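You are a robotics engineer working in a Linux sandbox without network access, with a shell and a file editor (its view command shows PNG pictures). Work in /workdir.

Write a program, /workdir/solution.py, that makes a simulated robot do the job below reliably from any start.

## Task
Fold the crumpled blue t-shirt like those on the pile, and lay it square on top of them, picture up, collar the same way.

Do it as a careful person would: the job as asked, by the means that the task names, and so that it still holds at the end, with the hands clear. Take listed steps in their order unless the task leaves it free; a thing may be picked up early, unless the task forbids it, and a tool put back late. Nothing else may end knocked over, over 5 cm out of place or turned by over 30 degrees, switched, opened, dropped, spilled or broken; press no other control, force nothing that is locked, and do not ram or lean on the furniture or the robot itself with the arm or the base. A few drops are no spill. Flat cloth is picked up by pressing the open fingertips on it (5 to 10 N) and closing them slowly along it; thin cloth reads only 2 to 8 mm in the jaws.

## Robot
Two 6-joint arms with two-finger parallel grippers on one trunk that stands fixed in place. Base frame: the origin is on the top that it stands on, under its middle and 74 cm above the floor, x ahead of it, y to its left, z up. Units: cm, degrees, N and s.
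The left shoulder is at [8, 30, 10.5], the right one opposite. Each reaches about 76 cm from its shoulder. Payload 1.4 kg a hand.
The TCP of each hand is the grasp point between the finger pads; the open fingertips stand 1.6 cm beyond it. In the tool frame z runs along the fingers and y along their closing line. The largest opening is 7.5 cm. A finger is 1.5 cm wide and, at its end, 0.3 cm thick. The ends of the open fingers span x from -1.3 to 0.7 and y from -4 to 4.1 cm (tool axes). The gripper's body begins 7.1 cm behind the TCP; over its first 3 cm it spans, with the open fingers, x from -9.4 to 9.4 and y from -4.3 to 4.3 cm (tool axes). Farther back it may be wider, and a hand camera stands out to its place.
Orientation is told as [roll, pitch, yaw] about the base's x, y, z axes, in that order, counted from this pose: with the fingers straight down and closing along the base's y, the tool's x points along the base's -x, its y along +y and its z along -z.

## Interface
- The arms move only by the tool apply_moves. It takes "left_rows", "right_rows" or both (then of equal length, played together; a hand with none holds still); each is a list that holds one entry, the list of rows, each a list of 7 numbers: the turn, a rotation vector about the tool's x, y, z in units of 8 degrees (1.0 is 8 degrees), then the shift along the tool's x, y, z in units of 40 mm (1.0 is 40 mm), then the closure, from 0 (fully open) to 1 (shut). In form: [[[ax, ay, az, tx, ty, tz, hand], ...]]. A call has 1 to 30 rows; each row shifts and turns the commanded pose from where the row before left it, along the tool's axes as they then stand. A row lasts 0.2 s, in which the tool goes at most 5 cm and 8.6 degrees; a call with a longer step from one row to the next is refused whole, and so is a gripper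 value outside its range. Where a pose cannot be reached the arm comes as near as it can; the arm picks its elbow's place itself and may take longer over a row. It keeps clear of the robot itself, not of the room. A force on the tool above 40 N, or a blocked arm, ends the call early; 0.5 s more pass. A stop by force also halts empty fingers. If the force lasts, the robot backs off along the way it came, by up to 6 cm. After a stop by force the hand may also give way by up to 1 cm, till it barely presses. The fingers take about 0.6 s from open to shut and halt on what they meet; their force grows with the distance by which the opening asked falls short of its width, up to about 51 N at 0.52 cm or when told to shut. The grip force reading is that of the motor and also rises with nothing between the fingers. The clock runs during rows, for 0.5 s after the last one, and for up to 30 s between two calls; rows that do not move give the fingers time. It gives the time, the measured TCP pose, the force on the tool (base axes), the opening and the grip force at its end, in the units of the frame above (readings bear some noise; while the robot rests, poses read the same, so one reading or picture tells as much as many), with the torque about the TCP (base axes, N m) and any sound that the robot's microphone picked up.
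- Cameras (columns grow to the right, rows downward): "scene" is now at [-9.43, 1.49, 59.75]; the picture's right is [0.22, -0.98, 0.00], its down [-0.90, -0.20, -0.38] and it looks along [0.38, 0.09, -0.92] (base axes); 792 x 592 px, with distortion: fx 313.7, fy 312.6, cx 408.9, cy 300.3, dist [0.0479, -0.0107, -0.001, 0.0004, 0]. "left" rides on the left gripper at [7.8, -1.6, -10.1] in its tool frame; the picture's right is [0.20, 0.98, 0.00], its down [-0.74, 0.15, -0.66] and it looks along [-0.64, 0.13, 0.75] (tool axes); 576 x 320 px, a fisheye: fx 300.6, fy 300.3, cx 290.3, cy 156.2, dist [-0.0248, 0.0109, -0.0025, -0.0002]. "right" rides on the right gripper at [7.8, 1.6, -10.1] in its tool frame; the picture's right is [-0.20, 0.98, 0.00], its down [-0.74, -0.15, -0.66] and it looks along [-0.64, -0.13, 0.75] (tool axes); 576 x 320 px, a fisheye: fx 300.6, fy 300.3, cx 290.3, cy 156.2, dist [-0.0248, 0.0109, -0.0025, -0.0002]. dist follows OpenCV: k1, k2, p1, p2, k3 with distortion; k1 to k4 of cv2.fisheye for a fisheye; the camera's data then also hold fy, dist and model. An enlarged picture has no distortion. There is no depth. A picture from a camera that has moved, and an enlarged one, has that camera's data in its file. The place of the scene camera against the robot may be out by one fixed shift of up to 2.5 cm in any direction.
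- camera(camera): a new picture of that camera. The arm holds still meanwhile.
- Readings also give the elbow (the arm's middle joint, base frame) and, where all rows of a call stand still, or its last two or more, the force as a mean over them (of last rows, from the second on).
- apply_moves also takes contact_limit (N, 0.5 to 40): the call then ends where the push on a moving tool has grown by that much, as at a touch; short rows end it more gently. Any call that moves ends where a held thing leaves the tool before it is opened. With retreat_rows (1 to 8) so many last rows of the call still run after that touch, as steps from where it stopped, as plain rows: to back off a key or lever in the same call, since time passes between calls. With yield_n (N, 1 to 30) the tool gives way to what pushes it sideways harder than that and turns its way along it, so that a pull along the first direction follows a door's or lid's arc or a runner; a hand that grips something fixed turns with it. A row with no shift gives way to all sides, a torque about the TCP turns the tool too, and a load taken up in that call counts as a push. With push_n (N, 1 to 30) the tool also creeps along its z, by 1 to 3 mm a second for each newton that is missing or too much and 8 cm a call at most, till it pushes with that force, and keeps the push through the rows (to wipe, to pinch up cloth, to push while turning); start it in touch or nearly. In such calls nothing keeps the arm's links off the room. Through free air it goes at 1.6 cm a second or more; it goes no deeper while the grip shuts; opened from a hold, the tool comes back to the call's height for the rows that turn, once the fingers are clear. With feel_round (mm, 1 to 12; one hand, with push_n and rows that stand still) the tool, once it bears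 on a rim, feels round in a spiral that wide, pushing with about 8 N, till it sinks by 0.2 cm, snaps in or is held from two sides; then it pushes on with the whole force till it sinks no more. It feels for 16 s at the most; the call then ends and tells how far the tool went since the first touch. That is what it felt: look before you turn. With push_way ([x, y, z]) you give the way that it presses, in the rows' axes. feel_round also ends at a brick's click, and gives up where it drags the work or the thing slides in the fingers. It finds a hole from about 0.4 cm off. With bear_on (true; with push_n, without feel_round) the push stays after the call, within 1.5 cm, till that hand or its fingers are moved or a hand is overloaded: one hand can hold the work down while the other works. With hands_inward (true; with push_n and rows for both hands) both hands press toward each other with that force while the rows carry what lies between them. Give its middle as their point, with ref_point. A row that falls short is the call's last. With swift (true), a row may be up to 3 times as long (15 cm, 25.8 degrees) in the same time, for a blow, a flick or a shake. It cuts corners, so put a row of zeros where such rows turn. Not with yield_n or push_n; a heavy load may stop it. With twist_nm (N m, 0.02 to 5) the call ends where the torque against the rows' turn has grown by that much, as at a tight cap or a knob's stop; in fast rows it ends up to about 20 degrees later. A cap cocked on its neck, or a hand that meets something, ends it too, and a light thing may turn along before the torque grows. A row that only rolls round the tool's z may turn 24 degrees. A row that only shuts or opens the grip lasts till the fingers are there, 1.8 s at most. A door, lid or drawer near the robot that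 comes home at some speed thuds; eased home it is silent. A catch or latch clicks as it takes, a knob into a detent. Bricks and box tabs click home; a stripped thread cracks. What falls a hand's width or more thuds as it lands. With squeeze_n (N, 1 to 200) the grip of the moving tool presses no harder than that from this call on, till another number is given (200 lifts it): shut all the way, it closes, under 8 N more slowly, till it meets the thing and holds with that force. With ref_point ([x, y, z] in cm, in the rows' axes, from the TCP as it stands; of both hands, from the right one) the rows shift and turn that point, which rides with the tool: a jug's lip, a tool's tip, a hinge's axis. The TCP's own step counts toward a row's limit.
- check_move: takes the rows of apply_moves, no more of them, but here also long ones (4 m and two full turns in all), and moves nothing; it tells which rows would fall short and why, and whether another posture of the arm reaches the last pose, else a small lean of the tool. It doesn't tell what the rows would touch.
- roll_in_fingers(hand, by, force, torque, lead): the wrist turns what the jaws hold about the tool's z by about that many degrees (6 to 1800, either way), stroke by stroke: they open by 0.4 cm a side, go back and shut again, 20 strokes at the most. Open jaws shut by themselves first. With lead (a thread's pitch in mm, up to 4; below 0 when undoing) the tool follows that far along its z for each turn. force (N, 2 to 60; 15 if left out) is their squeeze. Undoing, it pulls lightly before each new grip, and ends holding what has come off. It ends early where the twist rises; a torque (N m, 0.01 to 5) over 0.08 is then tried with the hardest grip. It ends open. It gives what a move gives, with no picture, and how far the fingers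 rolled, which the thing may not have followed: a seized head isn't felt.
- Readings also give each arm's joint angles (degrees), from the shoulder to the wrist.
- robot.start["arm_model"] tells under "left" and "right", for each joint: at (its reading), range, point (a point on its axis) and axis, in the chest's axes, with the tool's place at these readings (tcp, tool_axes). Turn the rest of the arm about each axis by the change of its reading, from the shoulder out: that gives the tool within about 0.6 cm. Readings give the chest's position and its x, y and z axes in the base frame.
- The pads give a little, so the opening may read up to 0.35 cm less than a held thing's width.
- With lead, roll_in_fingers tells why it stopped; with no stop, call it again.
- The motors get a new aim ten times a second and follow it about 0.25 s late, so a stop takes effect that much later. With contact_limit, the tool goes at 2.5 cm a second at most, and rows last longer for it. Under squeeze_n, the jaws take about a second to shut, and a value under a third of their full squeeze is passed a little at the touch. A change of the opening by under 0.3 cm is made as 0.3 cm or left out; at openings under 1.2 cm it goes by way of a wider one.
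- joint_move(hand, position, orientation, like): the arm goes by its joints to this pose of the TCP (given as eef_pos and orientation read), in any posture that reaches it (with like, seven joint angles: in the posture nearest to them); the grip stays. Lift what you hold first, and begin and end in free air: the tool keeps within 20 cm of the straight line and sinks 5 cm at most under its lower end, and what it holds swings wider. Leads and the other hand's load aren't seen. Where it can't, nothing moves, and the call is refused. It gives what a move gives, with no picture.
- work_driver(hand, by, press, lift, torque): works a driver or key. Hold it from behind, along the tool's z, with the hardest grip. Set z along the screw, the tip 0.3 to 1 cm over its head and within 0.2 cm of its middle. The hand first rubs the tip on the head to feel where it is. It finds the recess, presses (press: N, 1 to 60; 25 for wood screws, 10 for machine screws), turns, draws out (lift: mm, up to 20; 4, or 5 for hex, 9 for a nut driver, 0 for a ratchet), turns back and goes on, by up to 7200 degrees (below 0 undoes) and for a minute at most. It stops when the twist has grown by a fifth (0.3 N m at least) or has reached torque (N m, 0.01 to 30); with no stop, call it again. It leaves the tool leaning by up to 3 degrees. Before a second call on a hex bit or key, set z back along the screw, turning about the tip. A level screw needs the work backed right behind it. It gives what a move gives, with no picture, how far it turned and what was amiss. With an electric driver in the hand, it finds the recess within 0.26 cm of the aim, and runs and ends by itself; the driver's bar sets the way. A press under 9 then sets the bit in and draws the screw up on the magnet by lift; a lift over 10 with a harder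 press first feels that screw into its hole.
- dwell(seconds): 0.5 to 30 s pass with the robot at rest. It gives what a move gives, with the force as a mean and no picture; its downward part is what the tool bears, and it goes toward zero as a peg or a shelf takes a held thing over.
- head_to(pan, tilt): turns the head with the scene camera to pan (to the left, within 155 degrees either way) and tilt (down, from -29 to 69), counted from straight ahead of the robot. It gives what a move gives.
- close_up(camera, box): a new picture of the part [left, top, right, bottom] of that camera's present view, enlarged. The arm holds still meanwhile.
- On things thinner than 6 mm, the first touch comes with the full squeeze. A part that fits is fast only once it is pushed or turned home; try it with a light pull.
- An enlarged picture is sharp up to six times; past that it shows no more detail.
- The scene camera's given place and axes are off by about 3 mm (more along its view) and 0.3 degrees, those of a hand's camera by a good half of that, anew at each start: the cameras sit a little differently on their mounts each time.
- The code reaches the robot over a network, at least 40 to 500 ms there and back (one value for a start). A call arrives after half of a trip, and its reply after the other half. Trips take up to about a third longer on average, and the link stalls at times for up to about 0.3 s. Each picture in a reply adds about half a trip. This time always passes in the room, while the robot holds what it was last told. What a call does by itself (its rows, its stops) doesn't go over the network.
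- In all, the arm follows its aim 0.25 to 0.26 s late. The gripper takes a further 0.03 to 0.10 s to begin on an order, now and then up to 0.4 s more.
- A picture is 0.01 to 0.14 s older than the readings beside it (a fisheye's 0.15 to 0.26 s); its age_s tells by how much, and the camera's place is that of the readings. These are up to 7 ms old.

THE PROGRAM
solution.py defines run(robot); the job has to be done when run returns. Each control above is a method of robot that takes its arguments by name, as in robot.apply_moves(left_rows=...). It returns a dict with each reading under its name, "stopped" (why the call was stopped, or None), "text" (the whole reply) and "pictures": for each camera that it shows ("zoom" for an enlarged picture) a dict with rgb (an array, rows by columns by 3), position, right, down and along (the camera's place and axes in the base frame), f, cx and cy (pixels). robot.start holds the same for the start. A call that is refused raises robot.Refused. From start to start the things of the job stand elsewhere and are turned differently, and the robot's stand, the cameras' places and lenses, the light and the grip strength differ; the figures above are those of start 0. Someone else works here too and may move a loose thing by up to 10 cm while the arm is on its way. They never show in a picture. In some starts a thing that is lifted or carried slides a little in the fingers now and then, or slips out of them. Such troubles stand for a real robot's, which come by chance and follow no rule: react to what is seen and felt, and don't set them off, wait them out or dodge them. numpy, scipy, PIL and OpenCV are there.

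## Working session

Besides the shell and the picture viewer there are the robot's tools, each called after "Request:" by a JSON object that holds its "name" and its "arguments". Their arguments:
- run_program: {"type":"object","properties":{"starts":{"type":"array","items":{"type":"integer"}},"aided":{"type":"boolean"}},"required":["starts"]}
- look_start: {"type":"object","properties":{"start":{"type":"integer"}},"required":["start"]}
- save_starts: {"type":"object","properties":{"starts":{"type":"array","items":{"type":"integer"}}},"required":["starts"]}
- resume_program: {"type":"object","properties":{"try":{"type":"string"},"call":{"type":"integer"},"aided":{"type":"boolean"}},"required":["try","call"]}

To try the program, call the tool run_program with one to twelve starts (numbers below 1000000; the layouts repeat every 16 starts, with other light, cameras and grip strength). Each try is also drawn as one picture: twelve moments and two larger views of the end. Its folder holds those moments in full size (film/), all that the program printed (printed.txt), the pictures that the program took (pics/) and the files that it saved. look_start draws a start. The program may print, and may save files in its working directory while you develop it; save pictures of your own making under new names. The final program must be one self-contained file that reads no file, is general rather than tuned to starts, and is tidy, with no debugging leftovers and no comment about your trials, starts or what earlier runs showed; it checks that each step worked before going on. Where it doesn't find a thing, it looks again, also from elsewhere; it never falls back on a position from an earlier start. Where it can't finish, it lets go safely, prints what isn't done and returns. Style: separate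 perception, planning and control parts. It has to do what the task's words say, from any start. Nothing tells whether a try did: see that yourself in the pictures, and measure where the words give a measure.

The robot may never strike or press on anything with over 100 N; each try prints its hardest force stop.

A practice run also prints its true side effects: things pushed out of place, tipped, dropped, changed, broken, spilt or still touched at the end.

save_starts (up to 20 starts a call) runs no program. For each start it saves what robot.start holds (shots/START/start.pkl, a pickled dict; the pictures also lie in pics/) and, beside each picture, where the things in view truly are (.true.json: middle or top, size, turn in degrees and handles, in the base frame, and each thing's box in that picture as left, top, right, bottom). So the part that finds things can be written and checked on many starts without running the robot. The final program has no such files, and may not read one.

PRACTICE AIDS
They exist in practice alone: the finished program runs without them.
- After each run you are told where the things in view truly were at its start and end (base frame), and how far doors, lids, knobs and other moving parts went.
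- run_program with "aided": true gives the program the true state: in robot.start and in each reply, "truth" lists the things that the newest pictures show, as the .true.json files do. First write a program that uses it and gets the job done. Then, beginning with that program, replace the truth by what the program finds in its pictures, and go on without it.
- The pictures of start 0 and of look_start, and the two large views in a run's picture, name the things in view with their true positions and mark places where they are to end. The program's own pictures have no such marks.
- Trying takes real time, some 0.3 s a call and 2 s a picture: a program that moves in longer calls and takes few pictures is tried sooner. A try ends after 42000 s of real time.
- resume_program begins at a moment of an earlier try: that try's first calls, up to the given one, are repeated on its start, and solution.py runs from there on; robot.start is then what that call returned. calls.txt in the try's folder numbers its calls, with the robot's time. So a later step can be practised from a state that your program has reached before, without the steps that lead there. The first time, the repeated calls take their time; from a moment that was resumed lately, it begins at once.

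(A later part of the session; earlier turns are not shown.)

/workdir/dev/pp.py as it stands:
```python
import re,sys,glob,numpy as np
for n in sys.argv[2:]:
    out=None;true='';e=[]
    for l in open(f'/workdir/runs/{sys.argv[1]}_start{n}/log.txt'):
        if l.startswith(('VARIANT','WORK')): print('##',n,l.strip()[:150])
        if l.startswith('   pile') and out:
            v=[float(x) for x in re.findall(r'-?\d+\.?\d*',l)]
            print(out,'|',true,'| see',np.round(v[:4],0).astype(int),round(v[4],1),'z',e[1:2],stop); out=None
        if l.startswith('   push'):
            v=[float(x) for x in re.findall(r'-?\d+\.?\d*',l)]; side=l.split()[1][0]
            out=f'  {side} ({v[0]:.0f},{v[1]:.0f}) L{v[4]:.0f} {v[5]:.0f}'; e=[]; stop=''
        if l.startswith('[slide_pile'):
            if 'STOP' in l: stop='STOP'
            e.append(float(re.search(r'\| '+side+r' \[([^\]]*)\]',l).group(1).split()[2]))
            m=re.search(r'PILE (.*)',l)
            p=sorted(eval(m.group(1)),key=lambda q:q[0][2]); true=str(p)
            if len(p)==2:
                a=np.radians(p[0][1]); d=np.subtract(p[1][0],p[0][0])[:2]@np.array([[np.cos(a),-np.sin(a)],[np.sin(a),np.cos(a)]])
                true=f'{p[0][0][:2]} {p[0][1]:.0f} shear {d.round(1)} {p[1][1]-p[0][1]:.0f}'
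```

```bash
cd /workdir; cat src/c_shirt.py src/d_motion.py
```

```text
# ======================================================================
# Perception: the shirt
# ======================================================================

# The flat shirt, measured from the middle of its print: across (toward the orange stripe) and toward the collar.
HALF_WIDTH = 16.0
SIDE_EDGE = 15.0
HEM_LEVEL = -26.0
NECK_HALF = 4.9
NECK_LEVEL = 16.9
WAIST_LEVEL = -5.6
HEM_INSET = 2.7

# By so much the height of a folded shirt makes its far side look farther out.
PARALLAX = 1.5

Strip = namedtuple("Strip", "waist up width length")
Packet = namedtuple("Packet", "centre up size outline")


class Outline:
    """The closed edge of a patch of cloth, counter-clockwise in even steps, with its corners and stitched stretches."""

    STEP = 0.25

    def __init__(self, view, cloth):
        contour = max(cv2.findContours(cloth.astype(np.uint8), cv2.RETR_EXTERNAL, cv2.CHAIN_APPROX_NONE)[0], key=len)
        raw = ndimage.gaussian_filter1d(view.low + contour[:, 0, ::-1] / view.scale, 1.5, axis=0, mode="wrap")
        if cv2.contourArea(raw.astype(np.float32), oriented=True) < 0:
            raw = raw[::-1]
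        length = np.r_[0, np.cumsum(norm(np.diff(raw, axis=0)))]
        self.points = np.stack([np.interp(np.arange(0, length[-1], self.STEP), length, column) for column in raw.T], 1)
        self.inward = unit(heading(self.ahead(0.75) - self.ahead(-0.75)) + 90)
        self.stitch = self.stitching(view)

    def ahead(self, distance):
        return np.roll(self.points, -round(distance / self.STEP), 0)

    def bend(self, reach):
        """By how many degrees the edge turns at each point, between the points so far before and after it."""
        return wrap(heading(self.ahead(reach) - self.points) - heading(self.points - self.ahead(-reach)))

    def stitching(self, view):
        """How much darker a thin line is, that runs beside the edge as the seam of a hem does."""
        depths = np.arange(0.5, 2.5, 0.1)
        shade = np.log(view.at(view.colour[..., 1:].mean(-1), self.points[:, None] + depths[:, None] * self.inward[:, None]) + 0.02)
        shade = ndimage.gaussian_filter(shade, (2.0, 0.7), mode=("wrap", "nearest"))
        line = np.minimum(shade[:, :-8], shade[:, 8:]) - shade[:, 4:-4]
        return ndimage.gaussian_filter1d(np.clip(line.max(1), 0, 0.12), 4, mode="wrap")

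    def corners(self):
        bend = self.bend(2.0)
        return np.nonzero((bend > 40) & (bend == ndimage.maximum_filter1d(bend, 13, mode="wrap")))[0]


class Sight:
    """The shirt as it lies on the table."""

    def __init__(self, view, cloth, room):
        self.view, self.cloth, self.outline, self.print = view, cloth, Outline(view, cloth), Print(view, cloth)
        points = self.outline.points
        self.free = (room.table.margin(points) > 1.0) & ~room.pile.hides(points, 1.6)
        self.area, self.centre = cloth.sum() / view.scale ** 2, view.xy[cloth].mean(0)

    def inside(self, index, depth):
        """The place on the cloth that lies so deep behind this point of the outline."""
        near = self.view.xy[self.cloth & (norm(self.view.xy - self.outline.points[index]) < depth + 1.5)]
        way = near.mean(0) - self.outline.points[index]
        return self.outline.points[index] + depth * way / norm(way)

    def hem(self, whole=True):
        """The right and left end of a straight, stitched edge on the far side. A whole hem shows both of its square corners."""
        outline, found = self.outline, []
        for first, last in itertools.permutations(outline.corners(), 2):
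            stretch = (first + np.arange((last - first) % len(outline.points) + 1)) % len(outline.points)
            ends = outline.points[[first, last]]
            chord, inward = norm(ends[1] - ends[0]), heading(ends[1] - ends[0]) + 90
            bow = np.abs((outline.points[stretch] - ends[0]) @ unit(inward)).max()
            if not (24 < chord < 33.5 and len(stretch) * outline.STEP < 1.055 * chord and bow < 2.6 and abs(wrap(inward - 180)) < 25):
                continue
            flanks = heading(np.array([outline.ahead(-3.5)[first], outline.ahead(3.5)[last]]) - ends)
            square = chord > 27.5 and np.abs(wrap(flanks - inward)).max() < 30 and self.free[stretch].all()
            if (square or not whole) and np.minimum(outline.stitch[stretch] / 0.035, 1).mean() > 0.25:
                found.append((chord, ends))
        return max(found, key=lambda edge: edge[0])[1] if found else None


class Figure:
    """A shirt that lies face up, measured in the frame of its print: across (toward the orange stripe) and toward the collar."""

    def __init__(self, sight):
        self.sight, self.origin, self.up = sight, sight.print.centre, sight.print.up
        self.near = self.far = None
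        folds = [self.edge(facing, across, (HEM_LEVEL + 2, 10)) for facing, across in ((180, (-12.5, -6)), (0, (6, 12.5)))]
        folds = [fold for fold in itertools.takewhile(lambda fold: len(fold) > 90, folds)]
        if folds:
            self.up -= np.degrees(np.arctan(np.mean([np.polyfit(fold[:, 1], fold[:, 0], 1)[0] for fold in folds])))
            self.near = np.median(self.edge(180, (-13.5, -5), (HEM_LEVEL + 2, 10))[:, 0])
        if len(folds) == 2:
            self.far = np.median(self.edge(0, (5, 13.5), (HEM_LEVEL + 2, 10))[:, 0])

    def points(self):
        return (self.sight.outline.points - self.origin) @ turn2(self.up - 90)

    def place(self, across, along):
        return self.origin + turn2(self.up - 90) @ [across, along]

    def edge(self, facing, across, along):
        """The free points of the outline in a window that face this way (0: to the orange side)."""
        points, outward = self.points(), heading(-self.sight.outline.inward) - self.up + 90
        inside = ((points > [across[0], along[0]]) & (points < [across[1], along[1]])).all(1)
        return points[inside & self.sight.free & (np.abs(wrap(outward - facing)) < 50)]

    def neck(self, sign):
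        """The sharp corner at one side of the collar (sign 1: the orange side), or where the print says it should be."""
        points, expected = self.points(), np.array([sign * NECK_HALF, NECK_LEVEL])
        away = np.abs(points - expected)
        merit = np.where(self.sight.free & (away[:, 0] < 4.5), self.sight.outline.bend(1.25) - away @ [3, 12], 0)
        return points[merit.argmax()] if merit.max() > 12 else expected

    def line(self, sign, low, high):
        """The ends of the fold line at the hem and at the shoulder, so far from the cloth's middle; None if it lies badly."""
        side = self.edge(90 - 90 * sign, sorted([sign * 10.5, sign * 20]), (HEM_LEVEL + 2, -2))
        if len(side) < 20:
            return None
        side = side[side[:, 1] < side[:, 1].min() + 10]
        across = sign * (np.percentile(sign * side[:, 0], 75) - SIDE_EDGE + low)
        hem = self.edge(-90, (across - 5, across + 3), (HEM_LEVEL - 3, HEM_LEVEL + 3))
        if len(hem) < 8:
            return None
        shoulder = self.neck(sign) + [sign * (high - NECK_HALF), -3.0 - 0.35 * (high - NECK_HALF)]
        return self.place(across, np.median(hem[:, 1]) + HEM_INSET), self.place(*shoulder)

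    def fold_line(self):
        """The line along which the next side is to be folded under: first the red one, then the orange one."""
        if self.near is None:
            return self.line(-1, 6.9, 7.4)
        return self.line(1, 7.3, 8.0) if self.far is None and self.points()[:, 0].min() > self.near - 3.5 else None

    def strip(self, width):
        """The waist, heading and width of a shirt whose sides are both neatly folded under; else None."""
        if self.far is None:
            return None
        points, middle = self.points(), (self.near + self.far) / 2
        hem, neck = np.median(points[(points[:, 1] < -15) & (np.abs(points[:, 0] - middle) < 6), 1]), points[:, 1].max()
        sticking_out = max(points[:, 0].max() - self.far, self.near - points[:, 0].min(), hem - points[:, 1].min())
        log("   strip", np.array([self.near, self.far, hem, neck, sticking_out]))  # DEV
        if abs(self.far - self.near - width) > 2.5 or abs(middle) > 2 or sticking_out > 2 or abs(neck - hem - NECK_LEVEL + HEM_LEVEL) > 3:
            return None
        return Strip(self.place(middle, (neck + hem) / 2 - 0.1), self.up, self.far - self.near, neck - hem)

    def packet(self):
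        """The middle, heading, size and outline of a shirt that is neatly folded to the size of those on the pile; else None."""
        near, far = (self.edge(facing, across, (WAIST_LEVEL + 1, 11)) for facing, across in ((180, (-12.5, -5)), (0, (5, 13))))
        fold = self.edge(-90, (-6, 6), (WAIST_LEVEL - 4, WAIST_LEVEL + 4))
        if min(len(near), len(far), len(fold)) < 30:
            return None
        askew = np.arctan(np.mean([np.polyfit(side[:, 1], side[:, 0], 1)[0] for side in (near, far)]))
        self.up -= np.degrees(askew)
        near, far, fold = (points @ turn2(np.degrees(askew)).T for points in (near, far, fold))
        points = self.points()
        low, high = np.array([np.median(near[:, 0]), np.median(fold[:, 1])]), np.array([np.median(far[:, 0]), points[:, 1].max()])
        sticking_out = np.r_[low - points.min(0), points.max(0) - high].max()
        log("   packet", low, high, sticking_out, np.ptp(points[:, 0]), self.up)  # DEV
        high[0] -= PARALLAX
        if np.abs(high - low - FOLDED_SIZE).max() > 2.5 or sticking_out > 2.5 or np.ptp(points[:, 0]) - PARALLAX > FOLDED_SIZE[0] + 3:
            return None
        return Packet(self.place(*(low + high) / 2), self.up, high - low, points - (low + high) / 2)


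class Stacked:
    """The shirt on the pile: where its print lies against that of the pile, and how far any cloth stands out beyond the pile."""

    def __init__(self, view, pile):
        cloth = min(view.patches(view.cloth, 100), key=lambda patch: norm(view.xy[patch] - pile.centre).min(), default=view.cloth)
        self.print = Print(view, cloth)
        levels = np.linspace(0, view.z + 1, 9)
        self.overhang = np.min([pile.distance(view.on_level(view.xy[cloth], z)) for z in levels], 0).max(initial=0)
        if self.print.whole:
            self.turn = wrap(self.print.up - pile.up)
            self.offset = (self.print.centre - pile.print_centre) @ pile.axes

    def fault(self, margin):
        """What is amiss, in words, if the shirt is to lie within this share of the limits; None if it lies well."""
        if not self.print.whole:
            return "its picture does not show whole"
        if abs(self.turn) > 9 * margin:
            return "it lies askew"
        if max(self.overhang, *np.abs(self.offset)) > 2.5 * margin:
            return "it is not flush with the pile's edges"
        if np.abs(self.print.size - PRINT_SIZE).max() > 1.4 * margin:
            return "its top is not smooth"
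        return None
# ======================================================================
# Planning: arm motion
# ======================================================================

CLEARANCES = 1.4, 2.4, 3.6
SLACK = 14.0, 20.0, 20.0
TIP = 1.6


def tool_axes(attitude):
    """Tool axes for (yaw, lean, tilt): the fingers lean toward the heading yaw, and tilt to its left."""
    (c, cl, ct), (s, sl, st) = (f(np.radians(np.moveaxis(attitude, -1, 0))) for f in (np.cos, np.sin))
    ahead, y, up = np.stack([c, s, 0 * c], -1), np.stack([-s * ct, c * ct, st], -1), np.stack([s * st, -c * st, ct], -1)
    cl, sl = cl[..., None], sl[..., None]
    return np.stack([-ahead * cl - up * sl, y, ahead * sl - up * cl], -1)


def shortfall(values, least):
    return np.maximum(0, least - values) ** 2


class ArmModel:
    """Closed-form kinematics of one arm, and balls that cover its links."""

    HAND = np.array([[0.3, 4.3, 1.6, 0.6], [0.3, -4.3, 1.6, 0.6], [-0.6, 6.5, -6.5, 1.1], [-0.6, -6.5, -6.5, 1.1],
                     [-8.7, 5.2, -6.2, 1.4], [-8.7, -5.2, -6.2, 1.4], [-4.2, 7.8, -11.7, 1.0], [-4.2, -7.8, -11.7, 1.0],
                     [-4.4, 0.0, -9.0, 3.8], [-5.0, 0.0, -18.5, 5.6], [8.5, 2.2, -11.5, 1.7], [3.8, 0.7, -13.0, 1.2]])
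    RADII = np.r_[HAND[:, 3], 4.3, 3.5, 4.0, 5.0, 6.0]
    ELBOW = 15
    MAST = (([-0.4, 0.0, 0.0], [-1.6, 0.0, 3.2], 6.0), ([1.6, 0.0, 7.0], [-19.0, 0.0, 56.5], 1.8))

    def __init__(self, start, side):
        model = start["arm_model"][side]
        chest = np.array(start["chest position"])
        point = np.array(model["point"]) + chest
        tcp, axes = np.array(model["tcp"]) + chest, np.array(model["tool_axes"]).T
        self.base = point[0, :2]
        self.shoulder = np.array([norm(point[1, :2] - self.base), point[1, 2]])
        self.upper, self.fore = norm(point[3] - point[1]), norm(point[4] - point[3])
        wrist = point[6] + axes[:, 2] * ((point[5] - point[6]) @ axes[:, 2])
        self.wrist, self.neck = axes.T @ (wrist - tcp), norm(wrist - point[4])
        fore = point[4] - point[3]
        at = model["at"]
        self.crank = np.degrees(np.arctan2(fore[2], norm(fore[:2]))) + at[1] + at[3]
        self.limits = np.array(model["range"])[[1, 3, 4, 5, 6]]
        self.hand = np.vstack([self.HAND[:, :3] * [1, -np.sign(self.base[1]), 1], self.wrist])

    def solve(self, pose):
        """Returns the margins to the joints' limits (degrees) and the balls' centres."""
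        p, axes = pose[..., :3], tool_axes(pose[..., 3:6])
        hand = p[..., None, :] + np.einsum("...ij,kj->...ki", axes, self.hand - [0, 0, TIP])
        flat = hand[..., -1, :2] - self.base
        r = norm(flat) + 1e-9
        out = np.concatenate([flat / r[..., None], 0 * r[..., None]], -1)
        up = np.array([0.0, 0.0, 1.0])
        across = np.cross(up, out)
        z = axes[..., 2]
        pitch = np.arctan2((z * out).sum(-1), -z[..., 2])
        sway = np.degrees(np.arcsin(np.clip((z * across).sum(-1), -1, 1)))
        axis5 = out * np.cos(pitch)[..., None] + up * np.sin(pitch)[..., None]
        roll = np.degrees(np.arctan2((axes[..., 1] * axis5).sum(-1), -(axes[..., 0] * axis5).sum(-1)))
        dr = r - self.neck * np.sin(pitch) - self.shoulder[0]
        dz = hand[..., -1, 2] + self.neck * np.cos(pitch) - self.shoulder[1]
        d = np.hypot(dr, dz)
        rise = np.arctan2(dz, dr) + np.arccos(
            np.clip((d * d + self.upper ** 2 - self.fore ** 2) / (2 * d * self.upper), -1, 1))
        er, ez = self.upper * np.cos(rise), self.upper * np.sin(rise)
        q2 = 90 - np.degrees(rise)
        q3 = self.crank - q2 - np.degrees(np.arctan2(dz - ez, dr - er))
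        q = np.stack([q2, q3, 180 - np.degrees(pitch) - q2 - q3, 90 + sway, roll], -1)
        reach = np.stack([8 * (self.upper + self.fore - d), 2 * (r - 4), 62 - np.abs(sway)], -1)
        margins = np.concatenate([q - self.limits[:, 0], self.limits[:, 1] - q, reach], -1)

        def place(a, b):
            return np.r_[self.base, 0] + out * (a + self.shoulder[0])[..., None] + up * (b + self.shoulder[1])[..., None]

        joint4, elbow = place(dr, dz), place(er, ez)
        links = [joint4, (2 * joint4 + elbow) / 3, (joint4 + 2 * elbow) / 3, elbow, place(er / 2, ez / 2)]
        return margins, np.concatenate([hand[..., :-1, :], np.stack(links, -2)], -2)

    def trouble(self, margins, balls, room, clearance):
        """Zero for a pose that is well within reach and clear of the mast, the room and the arm itself."""
        hand, radii = balls[..., :len(self.HAND), :], self.HAND[:, 3]
        foot, up = np.r_[self.base, 0.0], np.array([0.0, 0.0, 1.0])
        gaps = [segment_distance(balls, np.array(a), np.array(b)) - r - self.RADII for a, b, r in self.MAST]
        gaps += [segment_distance(hand, f, f + 8 * up) - 4.2 - radii for f in (foot, foot * [1, -1, 1])]
        gaps += [segment_distance(hand, foot + self.shoulder[1] * up, balls[..., self.ELBOW, None, :]) - 6.0 - radii,
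                 hand[..., 2:, 2] - room.floor(hand[..., 2:, :2]) - radii[2:] + 0.7,
                 room.wall_distance(balls[..., :2]) - self.RADII]
        return shortfall(margins / 3, 1.5).sum(-1) + shortfall(np.concatenate(gaps, -1), clearance).sum(-1)


class MotionPlanner:
    """Turns way points into rows. A pose is the fingertips' x, y, z, and yaw, lean, tilt and grip; the attitude gives way."""

    SPACING = np.array([3.0, 3.0, 3.0, 12.0, 12.0, 12.0, 1.0])

    def __init__(self, start, room):
        self.models, self.room = {side: ArmModel(start, side) for side in SIDES}, room

    def azimuth(self, side, xy):
        return float(heading(np.asarray(xy[:2]) - self.models[side].base))

    def parked(self, side):
        """The place, height and attitude at which a hand hides little of the table. The left one turns outward, unless the wall is near."""
        base = self.models[side].base
        yaw = 14 if side == "left" and self.room.wall_distance(base + [19.5, 0]) > 18 else 0
        return base + 19.5 * unit(yaw), 20.5, (yaw, 20, 0)

    def sag(self, side, xy):
        """How far below a top the fingertips must be asked to be, so that the soft arm presses them lightly on it at xy."""
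        return -0.55 - 0.013 * norm(xy - self.models[side].base)

    def trouble(self, poses, clearance=CLEARANCES[0]):
        """The trouble of poses of one hand or of both, given by side."""
        solved = {side: self.models[side].solve(pose) for side, pose in poses.items()}
        total = sum(self.models[side].trouble(*solved[side], self.room, clearance) for side in poses)
        if len(poses) == 2:
            left, right = (solved[side][1] for side in SIDES)
            square = (left ** 2).sum(-1)[..., :, None] + (right ** 2).sum(-1)[..., None, :] - 2 * left @ right.swapaxes(-1, -2)
            gaps = np.sqrt(np.maximum(square, 0)) - ArmModel.RADII[:, None] - ArmModel.RADII
            total = total + shortfall(gaps, clearance + 1.2).sum((-1, -2))
        return total

    def knots(self, poses, ways):
        """Both hands' wished poses at close steps, as an array of step, side and pose."""
        count = len(next(iter(ways.values())))
        table = [[poses[side] for side in SIDES]]
        for k in range(count):
            table.append([[old if side not in ways or ways[side][k][i] is None else ways[side][k][i] for i, old in enumerate(pose)]
                          for side, pose in zip(SIDES, table[-1])])
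        table = np.array(table, float)
        counts = np.ceil(norm(np.diff(table, axis=0) / self.SPACING).max(1) + 1e-6).astype(int)
        return np.concatenate([table[:1]] + [np.linspace(a, b, n + 1)[1:] for a, b, n in zip(table, table[1:], counts)])

    def relax(self, wished, moving, clearance, slack=SLACK):
        """Bends the attitudes of the moving hands as little as will avoid trouble. Returns the poses and their cost."""
        low = wished[1:, moving, 2] - self.room.floor(wished[1:, moving, :2]) < 2.9
        weight = np.ones(low.shape + (3,)) / np.square(slack)
        weight[..., 2] *= 1 + 60 * low
        weight[-1] *= 6
        probes = np.vstack([np.zeros(3 * len(moving)), 0.05 * np.eye(3 * len(moving))]).reshape(-1, 1, len(moving), 3)

        def cost(flat):
            bend = flat.reshape(weight.shape)
            poses = np.repeat(wished[None, 1:], len(probes), 0)
            poses[:, :, moving, 3:6] += bend + probes
            trouble = 60 * self.trouble({side: poses[:, :, k] for k, side in enumerate(SIDES)}, clearance)
            jerk = np.diff(bend, axis=0, prepend=0)
            slope = (trouble[1:] - trouble[0]).T.reshape(bend.shape) / 0.05 + 2 * weight * bend - 0.04 * np.diff(jerk, axis=0, append=0)
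            return trouble[0].sum() + (weight * bend ** 2).sum() + 0.02 * (jerk ** 2).sum(), slope.ravel()

        outward = np.radians(heading(wished[1:, moving, :2] - [self.models[SIDES[k]].base for k in moving]) - wished[1:, moving, 3])
        guesses = [0 * weight, np.stack([0 * outward, 45 * np.cos(outward), 45 * np.sin(outward)], -1) - wished[1:, moving, 3:6] * [0, 1, 1]]
        best = None
        for guess in guesses:
            if best is None or best.fun > 8 * len(wished):
                result = optimize.minimize(cost, guess.ravel(), jac=True, method="L-BFGS-B", options={"maxiter": 120, "ftol": 1e-5})
                best = result if best is None or result.fun < best.fun else best
        poses = wished.copy()
        poses[1:, moving, 3:6] += best.x.reshape(weight.shape)
        return poses, best.fun

    def settle(self, poses, goals, clearance):
        """The poses nearest to these goals that are free of trouble."""
        wished = self.knots(poses, {side: [point] for side, point in goals.items()})[-1]
        settled = self.relax(np.array([wished] * 4), [k for k, side in enumerate(SIDES) if side in goals], clearance, (7, 20, 20))[0][-1]
        return {side: settled[k] for k, side in enumerate(SIDES) if side in goals}

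    def plan(self, poses, ways, speed, clearance, slack=SLACK):
        """One pose per row for each hand that has way points (in which None keeps a value)."""
        moving = [k for k, side in enumerate(SIDES) if side in ways]
        path, _ = self.relax(self.knots(poses, ways), moving, clearance, slack)
        axes = tool_axes(path[..., 3:6])
        turns = np.degrees(np.arccos(np.clip(((axes[1:] * axes[:-1]).sum((-1, -2)) - 1) / 2, -1, 1)))
        steps = np.abs(np.diff(path, axis=0))
        clock = np.r_[0, np.cumsum(np.max([norm(steps[..., :3]) / (0.2 * speed), turns / 7.8, steps[..., 6] / 0.3], (0, 2)) + 1e-6)]
        count = int(np.ceil(clock[-1]))
        pace = np.r_[0.3, 0.7, np.ones(count - 2), 0.7, 0.3] if count > 2 else np.ones(count)
        times = np.cumsum(pace) / pace.sum() * clock[-1]
        return {SIDES[k]: np.stack([np.interp(times, clock, column) for column in path[:, k].T], 1) for k in moving}
```

```bash
cd /workdir; cat src/e_control.py; cat dev/xs.py; cat dev/mk.sh; python3 dev/pp.py 052 141 157 173 189 221 237 253 285 2>&1 | cut -c1-120
```

```text
# ======================================================================
# Control: arms and camera
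# ======================================================================

OPENING = 7.5


def goal(xy=(None, None), z=None, attitude=(None, None, None), width=None):
    return xy[0], xy[1], z, *attitude, None if width is None else 1 - width / OPENING


class Setback(Exception):
    """A step did not work as planned."""


class Hands:
    """Moves the arms along planned paths and keeps track of their commanded poses."""

    SCOOP, RAKE = 7.0, 2.2
    SCOOP_PRESS = {"left": 0.9, "right": 0.45}
    UNCLAMP_PATHS = {"left": ((0.7, 0, 1.5), (1.6, 0, 3), (3.2, 0.1, 3), (4.5, 0.6, 3), (6.5, 1.0, 3)),
                     "right": ((0, 0.2, 1.5), (0, 0.5, 3), (0.5, 0.7, 3.5), (3.5, 0.8, 3.5), (5.5, 1.5, 3.5))}

    def __init__(self, robot, planner):
        self.robot, self.planner, self.reading, self.pose = robot, planner, robot.start, {}
        self.astray = True
        for side in SIDES:
            self.adopt_reading(side, 1 - self.width(side) / OPENING)

    def position(self, side):
        return self.reading[side + "_eef_pos"] + self.rotation(side).apply([0, 0, -TIP])

    def lag(self, side):
        return self.pose[side][:3] - self.position(side)

    def rotation(self, side):
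        return Rotation.from_euler("xyz", self.reading[side + "_orientation"], degrees=True)

    def width(self, side):
        return self.reading[side + "_gripper_width"]

    def holds(self, side):
        return 0.08 < self.width(side) < 2.5 and self.pose[side][6] > 0.95

    def confirm(self, sides=SIDES):
        for side in sides:
            if not self.holds(side):
                raise Setback(f"the {side} hand holds nothing")

    def adopt_reading(self, side, grip):
        yaw, tilt, lean = self.rotation(side).as_euler("ZXY", degrees=True)
        azimuth = self.planner.azimuth(side, self.position(side))
        self.pose[side] = np.r_[self.position(side), azimuth + wrap(yaw - azimuth), -lean, tilt, np.clip(grip, 0, 1)]

    def rows(self, side, path):
        """The rows that lead from the commanded pose through these poses."""
        poses = np.vstack([self.pose[side], path])
        axes = tool_axes(poses[:, 3:6])
        back = axes[:-1].swapaxes(1, 2)
        turns = Rotation.from_matrix(back @ axes[1:]).as_rotvec(degrees=True) / 8
        shifts = np.einsum("kij,kj->ki", back, np.diff(poses[:, :3] - TIP * axes[:, :, 2], axis=0)) / 4
        return [np.column_stack([turns, shifts, np.clip(poses[1:, 6], 0, 1)]).tolist()]

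    def play(self, paths):
        """Runs one pose per row, and goes on after a row that fell only a little short."""
        done, count = 0, len(next(iter(paths.values())))
        while done < count:
            part = {side: path[done:done + 30] for side, path in paths.items()}
            try:
                self.reading = self.robot.apply_moves(**{side + "_rows": self.rows(side, path) for side, path in part.items()})
            except self.robot.Refused as refusal:
                raise Setback(f"a move was refused: {refusal}")
            short = np.array(re.findall(r"row (\d+): [^;]*; short by ([\d.]+) cm and ([\d.]+) deg", self.reading["text"]), float).reshape(-1, 3)
            done += int(short[:, 0].min(initial=min(30, count - done)))
            self.pose.update({side: np.array(path[done - 1]) for side, path in paths.items()})
            trace(self)  # DEV
            self.astray = self.astray or len(short) > 0 or bool(self.reading["stopped"])
            if self.reading["stopped"] or (short[:, 1:] > [1.5, 9.0]).any():
                for side in paths:
                    self.adopt_reading(side, self.pose[side][6])
                raise Setback(self.reading["stopped"] or "a pose was out of reach")

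    def reachable(self, paths):
        count = len(next(iter(paths.values())))
        picks = np.linspace(0, count - 1, min(count, 30)).round().astype(int)
        reply = self.robot.check_move(**{side + "_rows": self.rows(side, path[picks]) for side, path in paths.items()})
        if "fall short" in reply["text"]: log("   CHECK", reply["text"])  # DEV
        return "fall short" not in reply["text"]

    def move(self, ways, speed=22.0, rest=0, slack=SLACK, clearances=CLEARANCES):
        """Plans a move through the way points, with more clearance where the robot would refuse it, and runs it."""
        for clearance in clearances:
            paths = self.planner.plan(self.pose, ways, speed, clearance, slack)
            audit(self, paths)  # DEV
            if self.reachable(paths):
                break
        self.play({side: np.vstack([path] + [path[-1:]] * rest) for side, path in paths.items()})

    @staticmethod
    @contextlib.contextmanager
    def slips_allowed():
        """Goes on after a call that ended because cloth slid out of the closing fingers."""
        try:
            yield
        except Setback as setback:
            if "left the tool" not in str(setback):
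                raise

    def pinch(self, grasps, width, thinnest):
        """Presses the open fingertips on the cloth at side -> (xy, attitude) and closes them along it. Returns the places held.

        A hand that catches less than its thinnest hold tries again: harder, wider and a little nearer to the other hand."""
        places, middle, sides = {}, np.mean([xy for xy, _ in grasps.values()], 0), list(grasps)
        for effort in range(3):
            for side in sides:
                xy = grasps[side][0]
                places[side] = xy + 0.7 * effort * (middle - xy) / max(norm(middle - xy), 20.0)
            goals = {side: goal(places[side], self.pressing_level(side, places[side]) - 0.4 * effort, grasps[side][1], min(width + 0.8 * effort, 7.2))
                     for side in sides}
            with self.slips_allowed():
                if effort:
                    self.unpinch(sides, width)
                self.press_and_close(goals, 3.4 if effort else 9.5)
                sides = [side for side in sides if not self.holds(side) or (effort < 2 and self.width(side) < thinnest.get(side, 0))]
            if not sides:
                return places
        raise Setback("the fingers caught no cloth")

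    def unpinch(self, sides, width):
        """Opens the fingers along the cloth, which smooths it again."""
        self.play({side: np.array([[*self.pose[side][:2], self.pose[side][2] + 0.2 + 0.05 * k, *self.pose[side][3:6], 1 - k / 4 * width / OPENING]
                                   for k in range(1, 5)]) for side in sides})

    def pressing_level(self, side, xy):
        return self.planner.room.floor(xy) + self.planner.sag(side, xy)

    def press_and_close(self, goals, height):
        for clearance in CLEARANCES:
            pressed = self.planner.settle(self.pose, goals, clearance)
            self.move({side: [pose + [0, 0, rise, 0, 0, 0, 0] for rise in (height, 3.4)] for side, pose in pressed.items()})
            turning = int(max(norm(pose[3:6] - self.pose[side][3:6]) for side, pose in pressed.items()) / 6)
            paths = {side: np.tile(pose, (10, 1)) for side, pose in pressed.items()}
            for side, path in paths.items():
                path[:, :2] += 0.6 * np.clip(self.lag(side)[:2], -0.8, 0.8)
                path[:, 2] += 1.6, 0.7, 0.2, 0.1, 0, -0.1, 0, -0.1, 0, 0.1
                path[3:9, 6], path[9, 6] = np.linspace(path[0, 6], 1, 6), 1
                paths[side] = np.vstack([np.linspace(self.pose[side], path[0], turning + 2)[1:-1], path])
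            if self.reachable(paths):
                break
        self.play(paths)

    @staticmethod
    def on_lower_tip(tip, attitude, width):
        """The pose at which the lower fingertip of a slanted hand is at this place."""
        closing = tool_axes(np.asarray(attitude, float))[:, 1]
        return np.r_[tip + closing * np.sign(closing[2]) * width / 2, attitude, 1 - width / OPENING]

    def clamp(self, bites):
        """Scoops up an edge with the lower finger of each slanted hand, as given by side -> (xy, attitude, run-up).

        The fingers first feel the table, so that they can slide on it with only a light push."""
        levels = {side: self.pressing_level(side, bite[0]) for side, bite in bites.items()}

        def pose(side, attitude, behind, rise):
            xy, wished, _ = bites[side]
            return self.on_lower_tip(raised(xy - behind * unit(wished[0] - 90), levels[side] + rise), attitude, min(self.SCOOP, self.RAKE * behind))

        def slide(steps):
            self.play({side: np.array([pose(side, self.pose[side][3:6], *step) for step in steps[side]]) for side in SIDES})

        self.move({side: [pose(side, attitude, run_up, rise) for rise in (9.5, 3.0)] for side, (_, attitude, run_up) in bites.items()},
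                  clearances=CLEARANCES[1:])
        slide({side: [(bite[2], rise) for rise in (2.2, 1.2, 0.4, 0.0)] for side, bite in bites.items()})
        for side in SIDES:
            levels[side] += np.clip(-self.lag(side)[2] - self.SCOOP_PRESS[side], -0.3, 1.5)
        with self.slips_allowed():
            slide({side: [(behind, 0.0) for behind in (*np.linspace(bite[2], 3.2, 7), 2.6, 2.0, 1.4, 0.9, 0.6)] + [(0.35, 0.05), (0.15, 0.1)]
                   for side, bite in bites.items()})
        slide(dict.fromkeys(SIDES, [(0.0, 0.2), (0.0, 0.25)]))

    def unclamp(self):
        """Opens the slanted hands as far as their holds swell, and draws the lower fingers out from under the cloth."""
        ways = {}
        for side, pose in self.pose.items():
            wider = np.clip(5 * self.width(side) / self.UNCLAMP_PATHS[side][-1][2], 1, 1.8)
            ways[side] = [tuple(self.on_lower_tip(pose[:3] + raised(behind * unit(pose[3] + 90), rise), pose[3:6], wider * width))
                          for behind, rise, width in self.UNCLAMP_PATHS[side]]
        self.move(ways, speed=5)

    def stroke(self, ways):
        """Sets the fingertips down, draws them along with a light push, and lifts them from where they have got to.

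        An arm that stays too high is asked lower."""
        self.move({side: way[:1] for side, way in ways.items()}, speed=16)
        self.move({side: way[1:2] for side, way in ways.items()}, speed=10)
        deeper = {side: [0, 0, np.clip(-self.lag(side)[2] - 1.0, 0, 1.3), 0, 0, 0, 0] for side in ways}
        self.move({side: [tuple(np.subtract(point, deeper[side])) for point in way[1:]] for side, way in ways.items()}, speed=4)
        self.move({side: [goal(self.position(side), z) for z in (self.position(side)[2], way[0][2] + 1)] for side, way in ways.items()}, speed=12)

    def span(self):
        return norm(self.position("left") - self.position("right"))

    def part(self, distance):
        """Moves each hand so far away from the other one."""
        way = unit(heading(self.pose["left"] - self.pose["right"]))
        self.move({side: [goal(self.pose[side][:2] + sign * distance * way)] for side, sign in zip(SIDES, (1, -1))}, speed=9)

    def stretch(self, most):
        """Moves the hands apart in steps till the cloth between them is taut, or they are so far apart."""
        while True:
            span = self.pose["left"][:3] - self.pose["right"][:3]
            step, before = min(3.0, most - norm(span)), self.span()
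            if step < 1.5:
                return
            shift = np.r_[span / norm(span) * step / 4, np.zeros(4)]
            self.play({"left": self.pose["left"] + [shift, 2 * shift], "right": self.pose["right"] - [shift, 2 * shift]})
            after = self.span()
            if norm(span) + step - after > 3.0 and after - before < 0.6 * step:
                self.play({"left": self.pose["left"] - [shift], "right": self.pose["right"] + [shift]})
                return

    def lower(self, sides):
        """Brings what the hands hold down to the table, well inside of its edge."""
        room, ways = self.planner.room, {}
        for side in sides:
            xy = self.pose[side][:2] - max(0, 12 - room.table.margin(self.pose[side][:2])) * room.table.edge[:2]
            ways[side] = [goal(xy, min(self.pose[side][2], room.floor(xy) + 6))]
        with contextlib.suppress(Setback):
            self.move(ways, speed=14)

    def release(self, sides=SIDES, width=3.5, away=(0.0, 0.0)):
        """Opens the hands while they rise a little and draw away by this shift."""
        ways = {side: [(*self.pose[side][:3] + share * np.r_[away, 0.4], *self.pose[side][3:6], min(self.pose[side][6], 1 - opening / OPENING))
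                       for share, opening in ((0.1, width / 2), (0.6, width), (1.0, width))] for side in sides}
        if any(away):
            self.move(ways, speed=4)
        else:
            self.play({side: np.array(way) for side, way in ways.items()})

    def park(self, sides=SIDES):
        """Takes the open hands up and out of the camera's view. After a cut-off move, their commanded poses are set anew."""
        self.move({side: [goal(z=max(self.pose[side][2], self.planner.room.floor(self.pose[side][:2]) + 9.5), width=4.0),
                          goal(*self.planner.parked(side))] for side in sides})
        if self.astray:
            for side in sides:
                axes = tool_axes(self.pose[side][3:6])
                self.reading = self.robot.joint_move(hand=side, position=(self.pose[side][:3] - TIP * axes[:, 2]).tolist(),
                                                     orientation=Rotation.from_matrix(axes * [-1, 1, -1]).as_euler("xyz", degrees=True).tolist())
                trace(self)  # DEV
            self.astray = len(sides) < len(SIDES)


class Eye:
    """Takes enlarged pictures with the head's camera and corrects the camera's place."""

    def __init__(self, robot):
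        self.robot, self.shift, self.wide = robot, np.zeros(3), None

    def aim(self, pan, tilt):
        self.robot.head_to(pan=pan, tilt=tilt)
        self.wide = self.robot.camera(camera="scene")["pictures"]["scene"]

    def shoot(self, low, high):
        """A picture of the part of the table between these corners."""
        corners = raised(np.array(list(itertools.product(*zip(low, high)))), 0.0)
        pixels = project({key: np.asarray(value) for key, value in self.wide.items()}, corners - self.shift)
        limit = np.array(self.wide["rgb"].shape[1::-1]) - 1
        box = np.r_[np.clip(pixels.min(0) - 8, 0, limit - 40), np.clip(pixels.max(0) + 8, 40, limit)]
        picture = self.robot.close_up(camera="scene", box=[int(v) for v in box])["pictures"]["zoom"]
        picture = {key: np.asarray(value) for key, value in picture.items()}
        return dict(picture, position=picture["position"] + self.shift)

    def calibrate(self):
        shift = camera_shift(self.shoot((-2, -30), (14, 30)))
        if shift is not None:
            self.shift = self.shift + shift
        return shift is not None
P["piles"] = 1
VARIANTS = [dict(z=z, yaw=y, lean=l, tilt=t) for z in (0.6, 0.9, 0.6) for y, l, t in ((0.3, 38, 36), (0.3, 33, 44), (0.15, 36, 40), (0.3, 38, 36))]
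V = dict(VARIANTS[0])
do0 = Job.do
def do(self):
    V.clear(); V.update(VARIANTS[KEYS[tuple(round(float(v), 2) for v in self.hands.robot.start['pictures']['scene']['position'])]])
    log("VARIANT", V)
    do0(self)
Job.do = do
def work(self): log("WORK")
Job.work = work
#!/bin/bash
# mk.sh limit [extra.py] [try]
cd /workdir/dev
{ cat ../src/a_head.py ../src/b_view.py ../src/c_shirt.py ../src/d_motion.py ../src/d_steps.py ../src/e_control.py ../src/g_job.py devtools.py; echo "STEPS = 40"; echo "LIMIT = $1"
if [ -n "$3" ]; then echo "STATES = {"; cat ../runs/$3/states.txt; echo "}"
python3 - <<PY
import pickle,numpy as np,glob
n="$3".split('_')[1]
f=sorted(glob.glob('../runs/$3/look01.pkl'))[0]
print("OLD_PILE =", {k:(v.tolist() if isinstance(v,np.ndarray) else float(v)) for k,v in pickle.load(open(f,'rb'))['pile'].items()})
print("OLD_EDGE =", pickle.load(open(f,'rb'))['edge'].tolist())
PY
fi; if [ -n "$2" ]; then cat $2; fi; } > ../solution.py; python3 -m py_compile ../solution.py; date
## 141 VARIANT {'z': 0.6, 'yaw': 0.15, 'lean': 36, 'tilt': 40}
  r (-11,-3) L11 12 | [68.3, -5.3] 9 shear [-0.2 -0.3] 3 | see [ 68  -6 103   4] 0.4 z [0.4] 
  r (-11,-3) L11 12 | [65.1, 3.9] 18 shear [-0.2  0.2] 2 | see [ 65   3 111   4] 0.8 z [0.3] 
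  r (-11,-3) L11 12 | [60.9, 12.7] 24 shear [-0.4  0.6] 3 | see [ 61  13 118   4] 1.2 z [0.4] 
  l (11,-6) L6 -10 | [60.7, 9.1] 10 shear [ 0.5 -0.2] 2 | see [ 62   8 103   4] 1.1 z [-0.2] 
  r (-11,-6) L6 10 | [59.9, 12.9] 12 shear [2.2 2. ] -9 | see [60 12 94  6] 2.7 z [1.7] 
  l (11,0) L6 0 | [61.2, 7.7] 9 shear [ 3.  -1.2] -5 | see [62  6 93  6] 0.8 z [-0.9] 
  r (-11,-6) L11 20 | [59.8, 15.2] 20 shear [2.2 0. ] -6 | see [ 60  15 104   6] 0.7 z [0.5] 
  l (11,-3) L6 -6 | [60.4, 10.0] 9 shear [ 2.8 -0.7] -5 | see [61  8 90  6] 1.1 z [-0.9] 
  l (11,3) L11 12 | [64.4, -0.9] 22 shear [ 2.1 -0.7] -5 | see [ 64  -2 108   6] 0.7 z [-0.9] 
  r (-11,-3) L11 12 | [60.0, 8.0] 28 shear [ 2.  -0.1] -5 | see [ 59   8 114   6] 0.9 z [0.3] 
  r (-11,-3) L11 12 | [53.9, 17.0] 36 shear [2.1 0.1] -5 | see [ 54  17 122   6] 1.0 z [0.5] 
## 141 WORK
  l (11,-3) L11 -12 | [58.0, 8.2] 19 shear [ 2.3 -0.4] -4 | see [ 58   8 104   6] 0.8 z [-0.3] 
  l (11,0) L11 0 | [60.8, -2.2] 15 shear [ 2.6 -0.5] -4 | see [ 61  -3 103   6] 0.6 z [-0.2] 
  l (11,0) L11 0 | [63.7, -12.0] 14 shear [ 2.7 -1.3] -3 | see [ 64 -13 101   6] 0.7 z [1.2] 
  r (6,9) L6 -12 | [68.7, -11.7] -9 shear [ 1.6 -1.1] -3 | see [ 67 -13  81   6] 0.2 z [0.2] 
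  r (-6,9) L3 6 | [69.3, -11.8] -3 shear [ 2.1 -1. ] -3 | see [ 69 -13  84   6] 0.0 z [0.1] 
  l (11,6) L3 5 | [70.5, -13.9] -2 shear [ 2. -1.] -3 | see [ 70 -15  85   6] 0.2 z [-0.1] 
## 157 VARIANT {'z': 0.6, 'yaw': 0.3, 'lean': 38, 'tilt': 36}
  r (-11,-3) L11 12 | [68.2, -4.8] 8 shear [-0.1 -0.3] 3 | see [ 68  -6 104   4] 0.4 z [0.2] 
  r (-11,-3) L11 12 | [64.2, 4.3] 16 shear [-0.5 -0.3] 3 | see [ 64   4 112   4] 0.4 z [0.3] 
  r (-11,-3) L11 12 | [59.3, 12.8] 25 shear [-1.1  0.1] 2 | see [ 58  12 117   4] 0.3 z [0.3] 
  r (-11,-3) L6 6 | [56.3, 16.8] 29 shear [-1. -0.] 2 | see [ 55  16 123   4] 0.3 z [0.4] 
## 157 WORK
  l (11,0) L11 0 | [62.1, 7.4] 30 shear [-1.   0.1] 2 | see [ 61   7 123   4] 0.2 z [-0.3] 
  l (11,-3) L11 -12 | [65.1, -1.9] 12 shear [-0.1 -0.6] 2 | see [ 65  -3 105   4] 0.3 z [-0.1] 
  l (11,-3) L11 -12 | [66.7, -12.2] -1 shear [-0.6 -0.3] 2 | see [ 66 -13  90   4] 0.6 z [-0.4] 
  r (3,9) L3 -3 | [69.4, -12.4] -9 shear [-0.8 -0.4] 1 | see [ 68 -13  82   4] 0.4 z [0.2] 
  l (11,6) L3 5 | [70.2, -14.4] -8 shear [-0.8 -0.4] 1 | see [ 69 -15  82   4] 0.5 z [0.1] 
## 173 VARIANT {'z': 0.9, 'yaw': 0.3, 'lean': 38, 'tilt': 36}
  r (-11,-3) L11 12 | [68.5, -5.2] 9 shear [-0.2 -0.3] 3 | see [ 69  -6 104   4] 0.4 z [0.3] 
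  r (-11,-3) L11 12 | [64.6, 3.7] 20 shear [-0.7  0.1] 3 | see [ 64   3 114   4] 0.4 z [0.4] 
  r (-11,-3) L11 12 | [58.7, 11.9] 31 shear [-0.7  0.5] 3 | see [ 58  12 125   4] 0.5 z [0.5] 
  r (-11,-0) L6 0 | [55.5, 16.7] 30 shear [-0.6  0.5] 3 | see [ 55  16 124   4] 0.6 z [0.4] 
## 173 WORK
  l (11,-3) L11 -12 | [58.6, 8.0] 13 shear [ 0.1 -0.4] 2 | see [ 59   7 104   4] 0.9 z [-0.1] 
  l (11,0) L11 0 | [60.5, -2.8] 7 shear [ 0.1 -0.4] 2 | see [61 -3 99  4] 0.8 z [0.3] 
  l (6,9) L11 -25 | [68.7, -4.2] -27 shear [1.1 0.3] -1 | see [69 -5 63  4] 1.6 z [-0.0] 
  l (11,6) L11 20 | [70.6, -12.7] -17 shear [0.5 0.1] -1 | see [ 71 -14  73   4] 1.7 z [-0.3] 
  l (11,6) L6 10 | [72.2, -17.2] -15 shear [0.3 0.1] -1 | see [ 70 -18  72   6] 1.6 z [-0.3] 
  r (-11,-6) L6 10 | [72.6, -13.5] -8 shear [0.1 0.1] -1 | see [ 73 -14  81   4] 1.6 z [0.2] 
## 189 VARIANT {'z': 0.9, 'yaw': 0.3, 'lean': 33, 'tilt': 44}
  r (-11,-3) L11 12 | [68.1, -4.7] 11 shear [-0.2 -0.3] 2 | see [ 68  -5 105   4] 0.3 z [0.9] 
  r (-11,-3) L11 12 | [64.4, 5.0] 18 shear [-0.2  0.2] 2 | see [ 64   5 112   4] 0.7 z [0.5] 
  r (-11,-3) L11 12 | [59.6, 14.4] 25 shear [-0.4  0.5] 2 | see [ 59  14 117   4] 0.8 z [0.4] 
  r (-11,-3) L6 6 | [56.0, 19.6] 30 shear [-0.1  0.9] 2 | see [ 56  20 121   4] 1.1 z [0.7] 
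  l (11,-6) L3 -5 | [59.2, 17.2] 32 shear [ 1.3 -2.5] 2 | see [ 59  16 124   6] 1.4 z [0.8] 
  l (11,-6) L6 -10 | [61.2, 12.7] 18 shear [ 1.6 -2.8] 2 | see [ 61  11 109   6] 2.0 z [-0.5] 
  r (-11,-3) L11 12 | [57.9, 21.6] 22 shear [ 1.6 -0.2] -3 | see [ 57  21 108   6] 0.1 z [0.5] 
  l (11,-3) L11 -12 | [63.9, 12.2] 26 shear [ 1.8 -1.2] 2 | see [ 63  12 119   6] 0.1 z [-0.2] 
  l (11,-6) L11 -20 | [65.3, 7.2] 3 shear [ 2.5 -3.4] -4 | see [65  5 92  6] 1.9 z [-0.0] 
  l (11,-3) L6 -6 | [64.9, -0.3] 0 shear [ 2.2 -3.3] -4 | see [64 -3 88  6] 1.9 z [-0.3] 
  r (-11,-6) L11 20 | [62.5, 6.6] 15 shear [ 2.2 -0.5] -2 | see [ 62   6 101   6] 0.1 z [0.6] 
  r (-11,-6) L6 10 | [60.2, 10.5] 27 shear [1.5 0.5] -2 | see [ 59  11 116   6] 1.0 z [0.7] 
  l (11,0) L11 0 | [64.8, 1.6] 28 shear [ 1.5 -0.2] -3 | see [ 64   2 117   6] 1.4 z [0.1] 
  l (11,-3) L11 -12 | [67.2, -6.4] 18 shear [ 1.8 -1.5] -3 | see [ 66  -7 107   6] 0.6 z [1.7] 
  r (11,-3) L11 -12 | [70.6, -16.4] 19 shear [ 1.7 -1.3] -2 | see [ 70 -16 109   6] 1.3 z [0.3] 
  r (6,9) L3 -6 | [72.0, -15.6] 7 shear [ 2.2 -1.6] -2 | see [ 71 -16  97   6] 1.1 z [0.2] 
## 221 VARIANT {'z': 0.9, 'yaw': 0.3, 'lean': 38, 'tilt': 36}
  r (-11,-3) L11 12 | [68.8, -4.3] 7 shear [-0.2 -0.3] 3 | see [ 68  -5 101   4] 0.1 z [0.3] 
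  r (-11,-3) L11 12 | [64.9, 5.7] 16 shear [-0.5 -0.2] 2 | see [ 64   5 110   4] 0.2 z [0.4] 
  r (-11,-3) L11 12 | [60.3, 14.9] 24 shear [-1.   0.1] 2 | see [ 59  14 117   4] 0.2 z [0.4] 
  r (-11,-3) L6 6 | [56.7, 19.7] 27 shear [-1.1  0.5] 2 | see [ 56  20 117   4] 0.6 z [0.5] 
## 221 WORK
  l (11,-3) L11 -12 | [60.0, 11.2] 16 shear [-0.3 -0.5] 3 | see [ 60  10 108   4] 0.6 z [-0.2] 
  l (11,0) L11 0 | [] | see [ 60   8 112   4] 1.0 z [0.4] STOP
  l (11,0) L11 0 | [65.3, -1.4] 24 shear [-1. -1.] 4 | see [ 64  -2 120   4] 0.3 z [-0.0] 
  l (11,-6) L11 -20 | [66.1, -8.8] 6 shear [-0.7 -2.4] 2 | see [ 65 -10 100   4] 1.9 z [1.5] 
  r (6,9) L6 -12 | [70.2, -9.2] -11 shear [-1.  -2.6] -2 | see [ 68 -11  77   4] 1.8 z [0.2] 
  l (11,6) L6 10 | [72.2, -13.4] -10 shear [-1.1 -2.5] -2 | see [ 70 -15  78   4] 1.8 z [0.2] 
## 237 VARIANT {'z': 0.6, 'yaw': 0.3, 'lean': 38, 'tilt': 36}
  r (-11,-3) L11 12 | [68.2, -4.3] 9 shear [-0.1 -0.3] 2 | see [ 68  -5 103   4] 0.1 z [0.4] 
  r (-11,-3) L11 12 | [64.6, 5.2] 18 shear [-0.8 -0.1] 2 | see [ 64   5 112   4] 0.1 z [0.3] 
  r (-11,-3) L11 12 | [59.5, 14.4] 25 shear [-1.   0.4] 2 | see [ 58  14 117   4] 0.3 z [0.4] 
  r (-11,-3) L6 6 | [56.2, 18.8] 30 shear [-1.   0.6] 1 | see [ 55  19 121   4] 0.3 z [0.4] 
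## 237 WORK
  l (11,-3) L11 -12 | [59.7, 10.3] 16 shear [-0.3 -0.3] 2 | see [ 59  10 110   4] 0.5 z [-0.3] 
  l (11,0) L11 0 | [62.2, -0.4] 11 shear [ 0.  -0.4] 2 | see [ 62  -1 104   4] 0.3 z [0.0] 
  l (11,0) L11 0 | [64.7, -10.7] 12 shear [-0.  -0.6] 2 | see [ 65 -11 106   4] 0.2 z [0.7] 
  r (6,9) L6 -12 | [69.3, -10.7] -9 shear [-0.7 -0.6] 0 | see [ 68 -12  82   4] 0.6 z [0.2] 
  l (11,6) L6 10 | [70.7, -14.8] -4 shear [-0.5 -0.6] 0 | see [ 70 -15  88   4] 0.7 z [0.6] 
## 253 VARIANT {'z': 0.6, 'yaw': 0.3, 'lean': 33, 'tilt': 44}
  r (-11,-3) L11 12 | [68.3, -4.9] 9 shear [-0.  -0.2] 4 | see [ 69  -5 103   4] 0.7 z [0.3] 
  r (-11,-3) L11 12 | [65.1, 4.9] 16 shear [1. 1.] 3 | see [ 64   5 109   6] 1.3 z [0.2] 
  r (-11,-3) L11 12 | [60.6, 15.2] 23 shear [0.5 1. ] 3 | see [ 59  15 117   6] 1.1 z [0.3] 
  r (-11,-3) L6 6 | [56.8, 21.5] 26 shear [0.4 1. ] 2 | see [ 55  22 116   6] 1.2 z [0.5] 
  l (11,-3) L3 -3 | [59.4, 20.2] 27 shear [ 1.2 -0.6] 8 | see [ 58  19 125   6] 0.1 z [-0.8] 
  l (11,-6) L11 -20 | [61.6, 11.8] 13 shear [ 2.2 -1.5] 9 | see [ 61  11 112   6] 0.9 z [-0.3] 
  r (-11,-3) L6 6 | [59.7, 16.4] 16 shear [1.9 0.2] 7 | see [ 59  16 112   6] 0.1 z [0.4] 
  l (11,-3) L11 -12 | [61.4, 7.6] 6 shear [ 2.1 -1. ] 5 | see [ 61   6 102   6] 0.4 z [-0.1] 
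  r (-11,-6) L6 10 | [58.7, 11.6] 15 shear [ 2.  -0.2] 6 | see [ 58  11 110   6] 0.1 z [0.3] 
  r (-11,-6) L6 10 | [56.5, 16.5] 20 shear [1.8 0.1] 6 | see [ 56  16 116   6] 0.4 z [0.7] 
## 253 WORK
  l (11,0) L11 0 | [62.0, 7.6] 26 shear [1.5 0.3] 7 | see [ 61   8 124   6] 1.5 z [-0.1] 
  l (11,-3) L11 -12 | [64.8, -0.6] 14 shear [ 2.1 -0.5] 7 | see [ 64  -1 112   6] 0.7 z [0.7] 
  l (11,-3) L11 -12 | [66.7, -10.0] 5 shear [ 2.3 -0.6] 7 | see [ 66 -10 104   6] 0.7 z [-0.0] 
  r (11,-3) L6 -6 | [67.4, -14.6] 5 shear [ 2.5 -1.2] 8 | see [ 67 -15 104   6] 0.5 z [0.5] 
  r (6,9) L6 -12 | [71.7, -14.9] -12 shear [ 1.3 -1. ] 8 | see [ 70 -16  85   6] 0.6 z [0.2] 
## 285 VARIANT {'z': 0.6, 'yaw': 0.3, 'lean': 38, 'tilt': 36}
  r (-11,-3) L11 12 | [68.3, -5.0] 9 shear [-0.3 -0.4] 3 | see [ 68  -6 102   4] 0.3 z [0.3] 
  r (-11,-3) L11 12 | [64.5, 4.0] 19 shear [-0.6  0.1] 2 | see [ 64   4 112   4] 0.3 z [0.3] 
  r (-11,-3) L11 12 | [59.7, 12.4] 27 shear [-1.   0.5] 3 | see [ 59  12 121   4] 0.4 z [0.4] 
  r (-11,-3) L6 6 | [56.1, 16.7] 31 shear [-0.6  0.8] 3 | see [ 56  17 124   4] 0.7 z [0.5] 
## 285 WORK
  l (11,-3) L11 -12 | [59.2, 8.3] 14 shear [ 0.1 -0.2] 2 | see [ 60   8 106   4] 0.8 z [-0.4] 
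  l (11,0) L11 0 | [] | see [ 59   7 109   4] 1.5 z [0.7] STOP
  l (11,0) L11 0 | [62.5, -3.5] 14 shear [-0.4 -1.5] 5 | see [ 62  -5 110   4] 1.1 z [-0.2] 
  l (11,-3) L11 -12 | [64.4, -12.6] 1 shear [-0.7 -2.9] 3 | see [ 64 -15  94   4] 2.5 z [1.7] 
  r (3,9) L6 -7 | [69.9, -13.3] -13 shear [-0.6 -2.8] 0 | see [ 69 -16  76   4] 2.4 z [0.2] 
  r (-6,9) L3 6 | [71.1, -13.4] -5 shear [-0.4 -2.8] 1 | see [ 71 -15  85   4] 2.9 z [0.2] 
```

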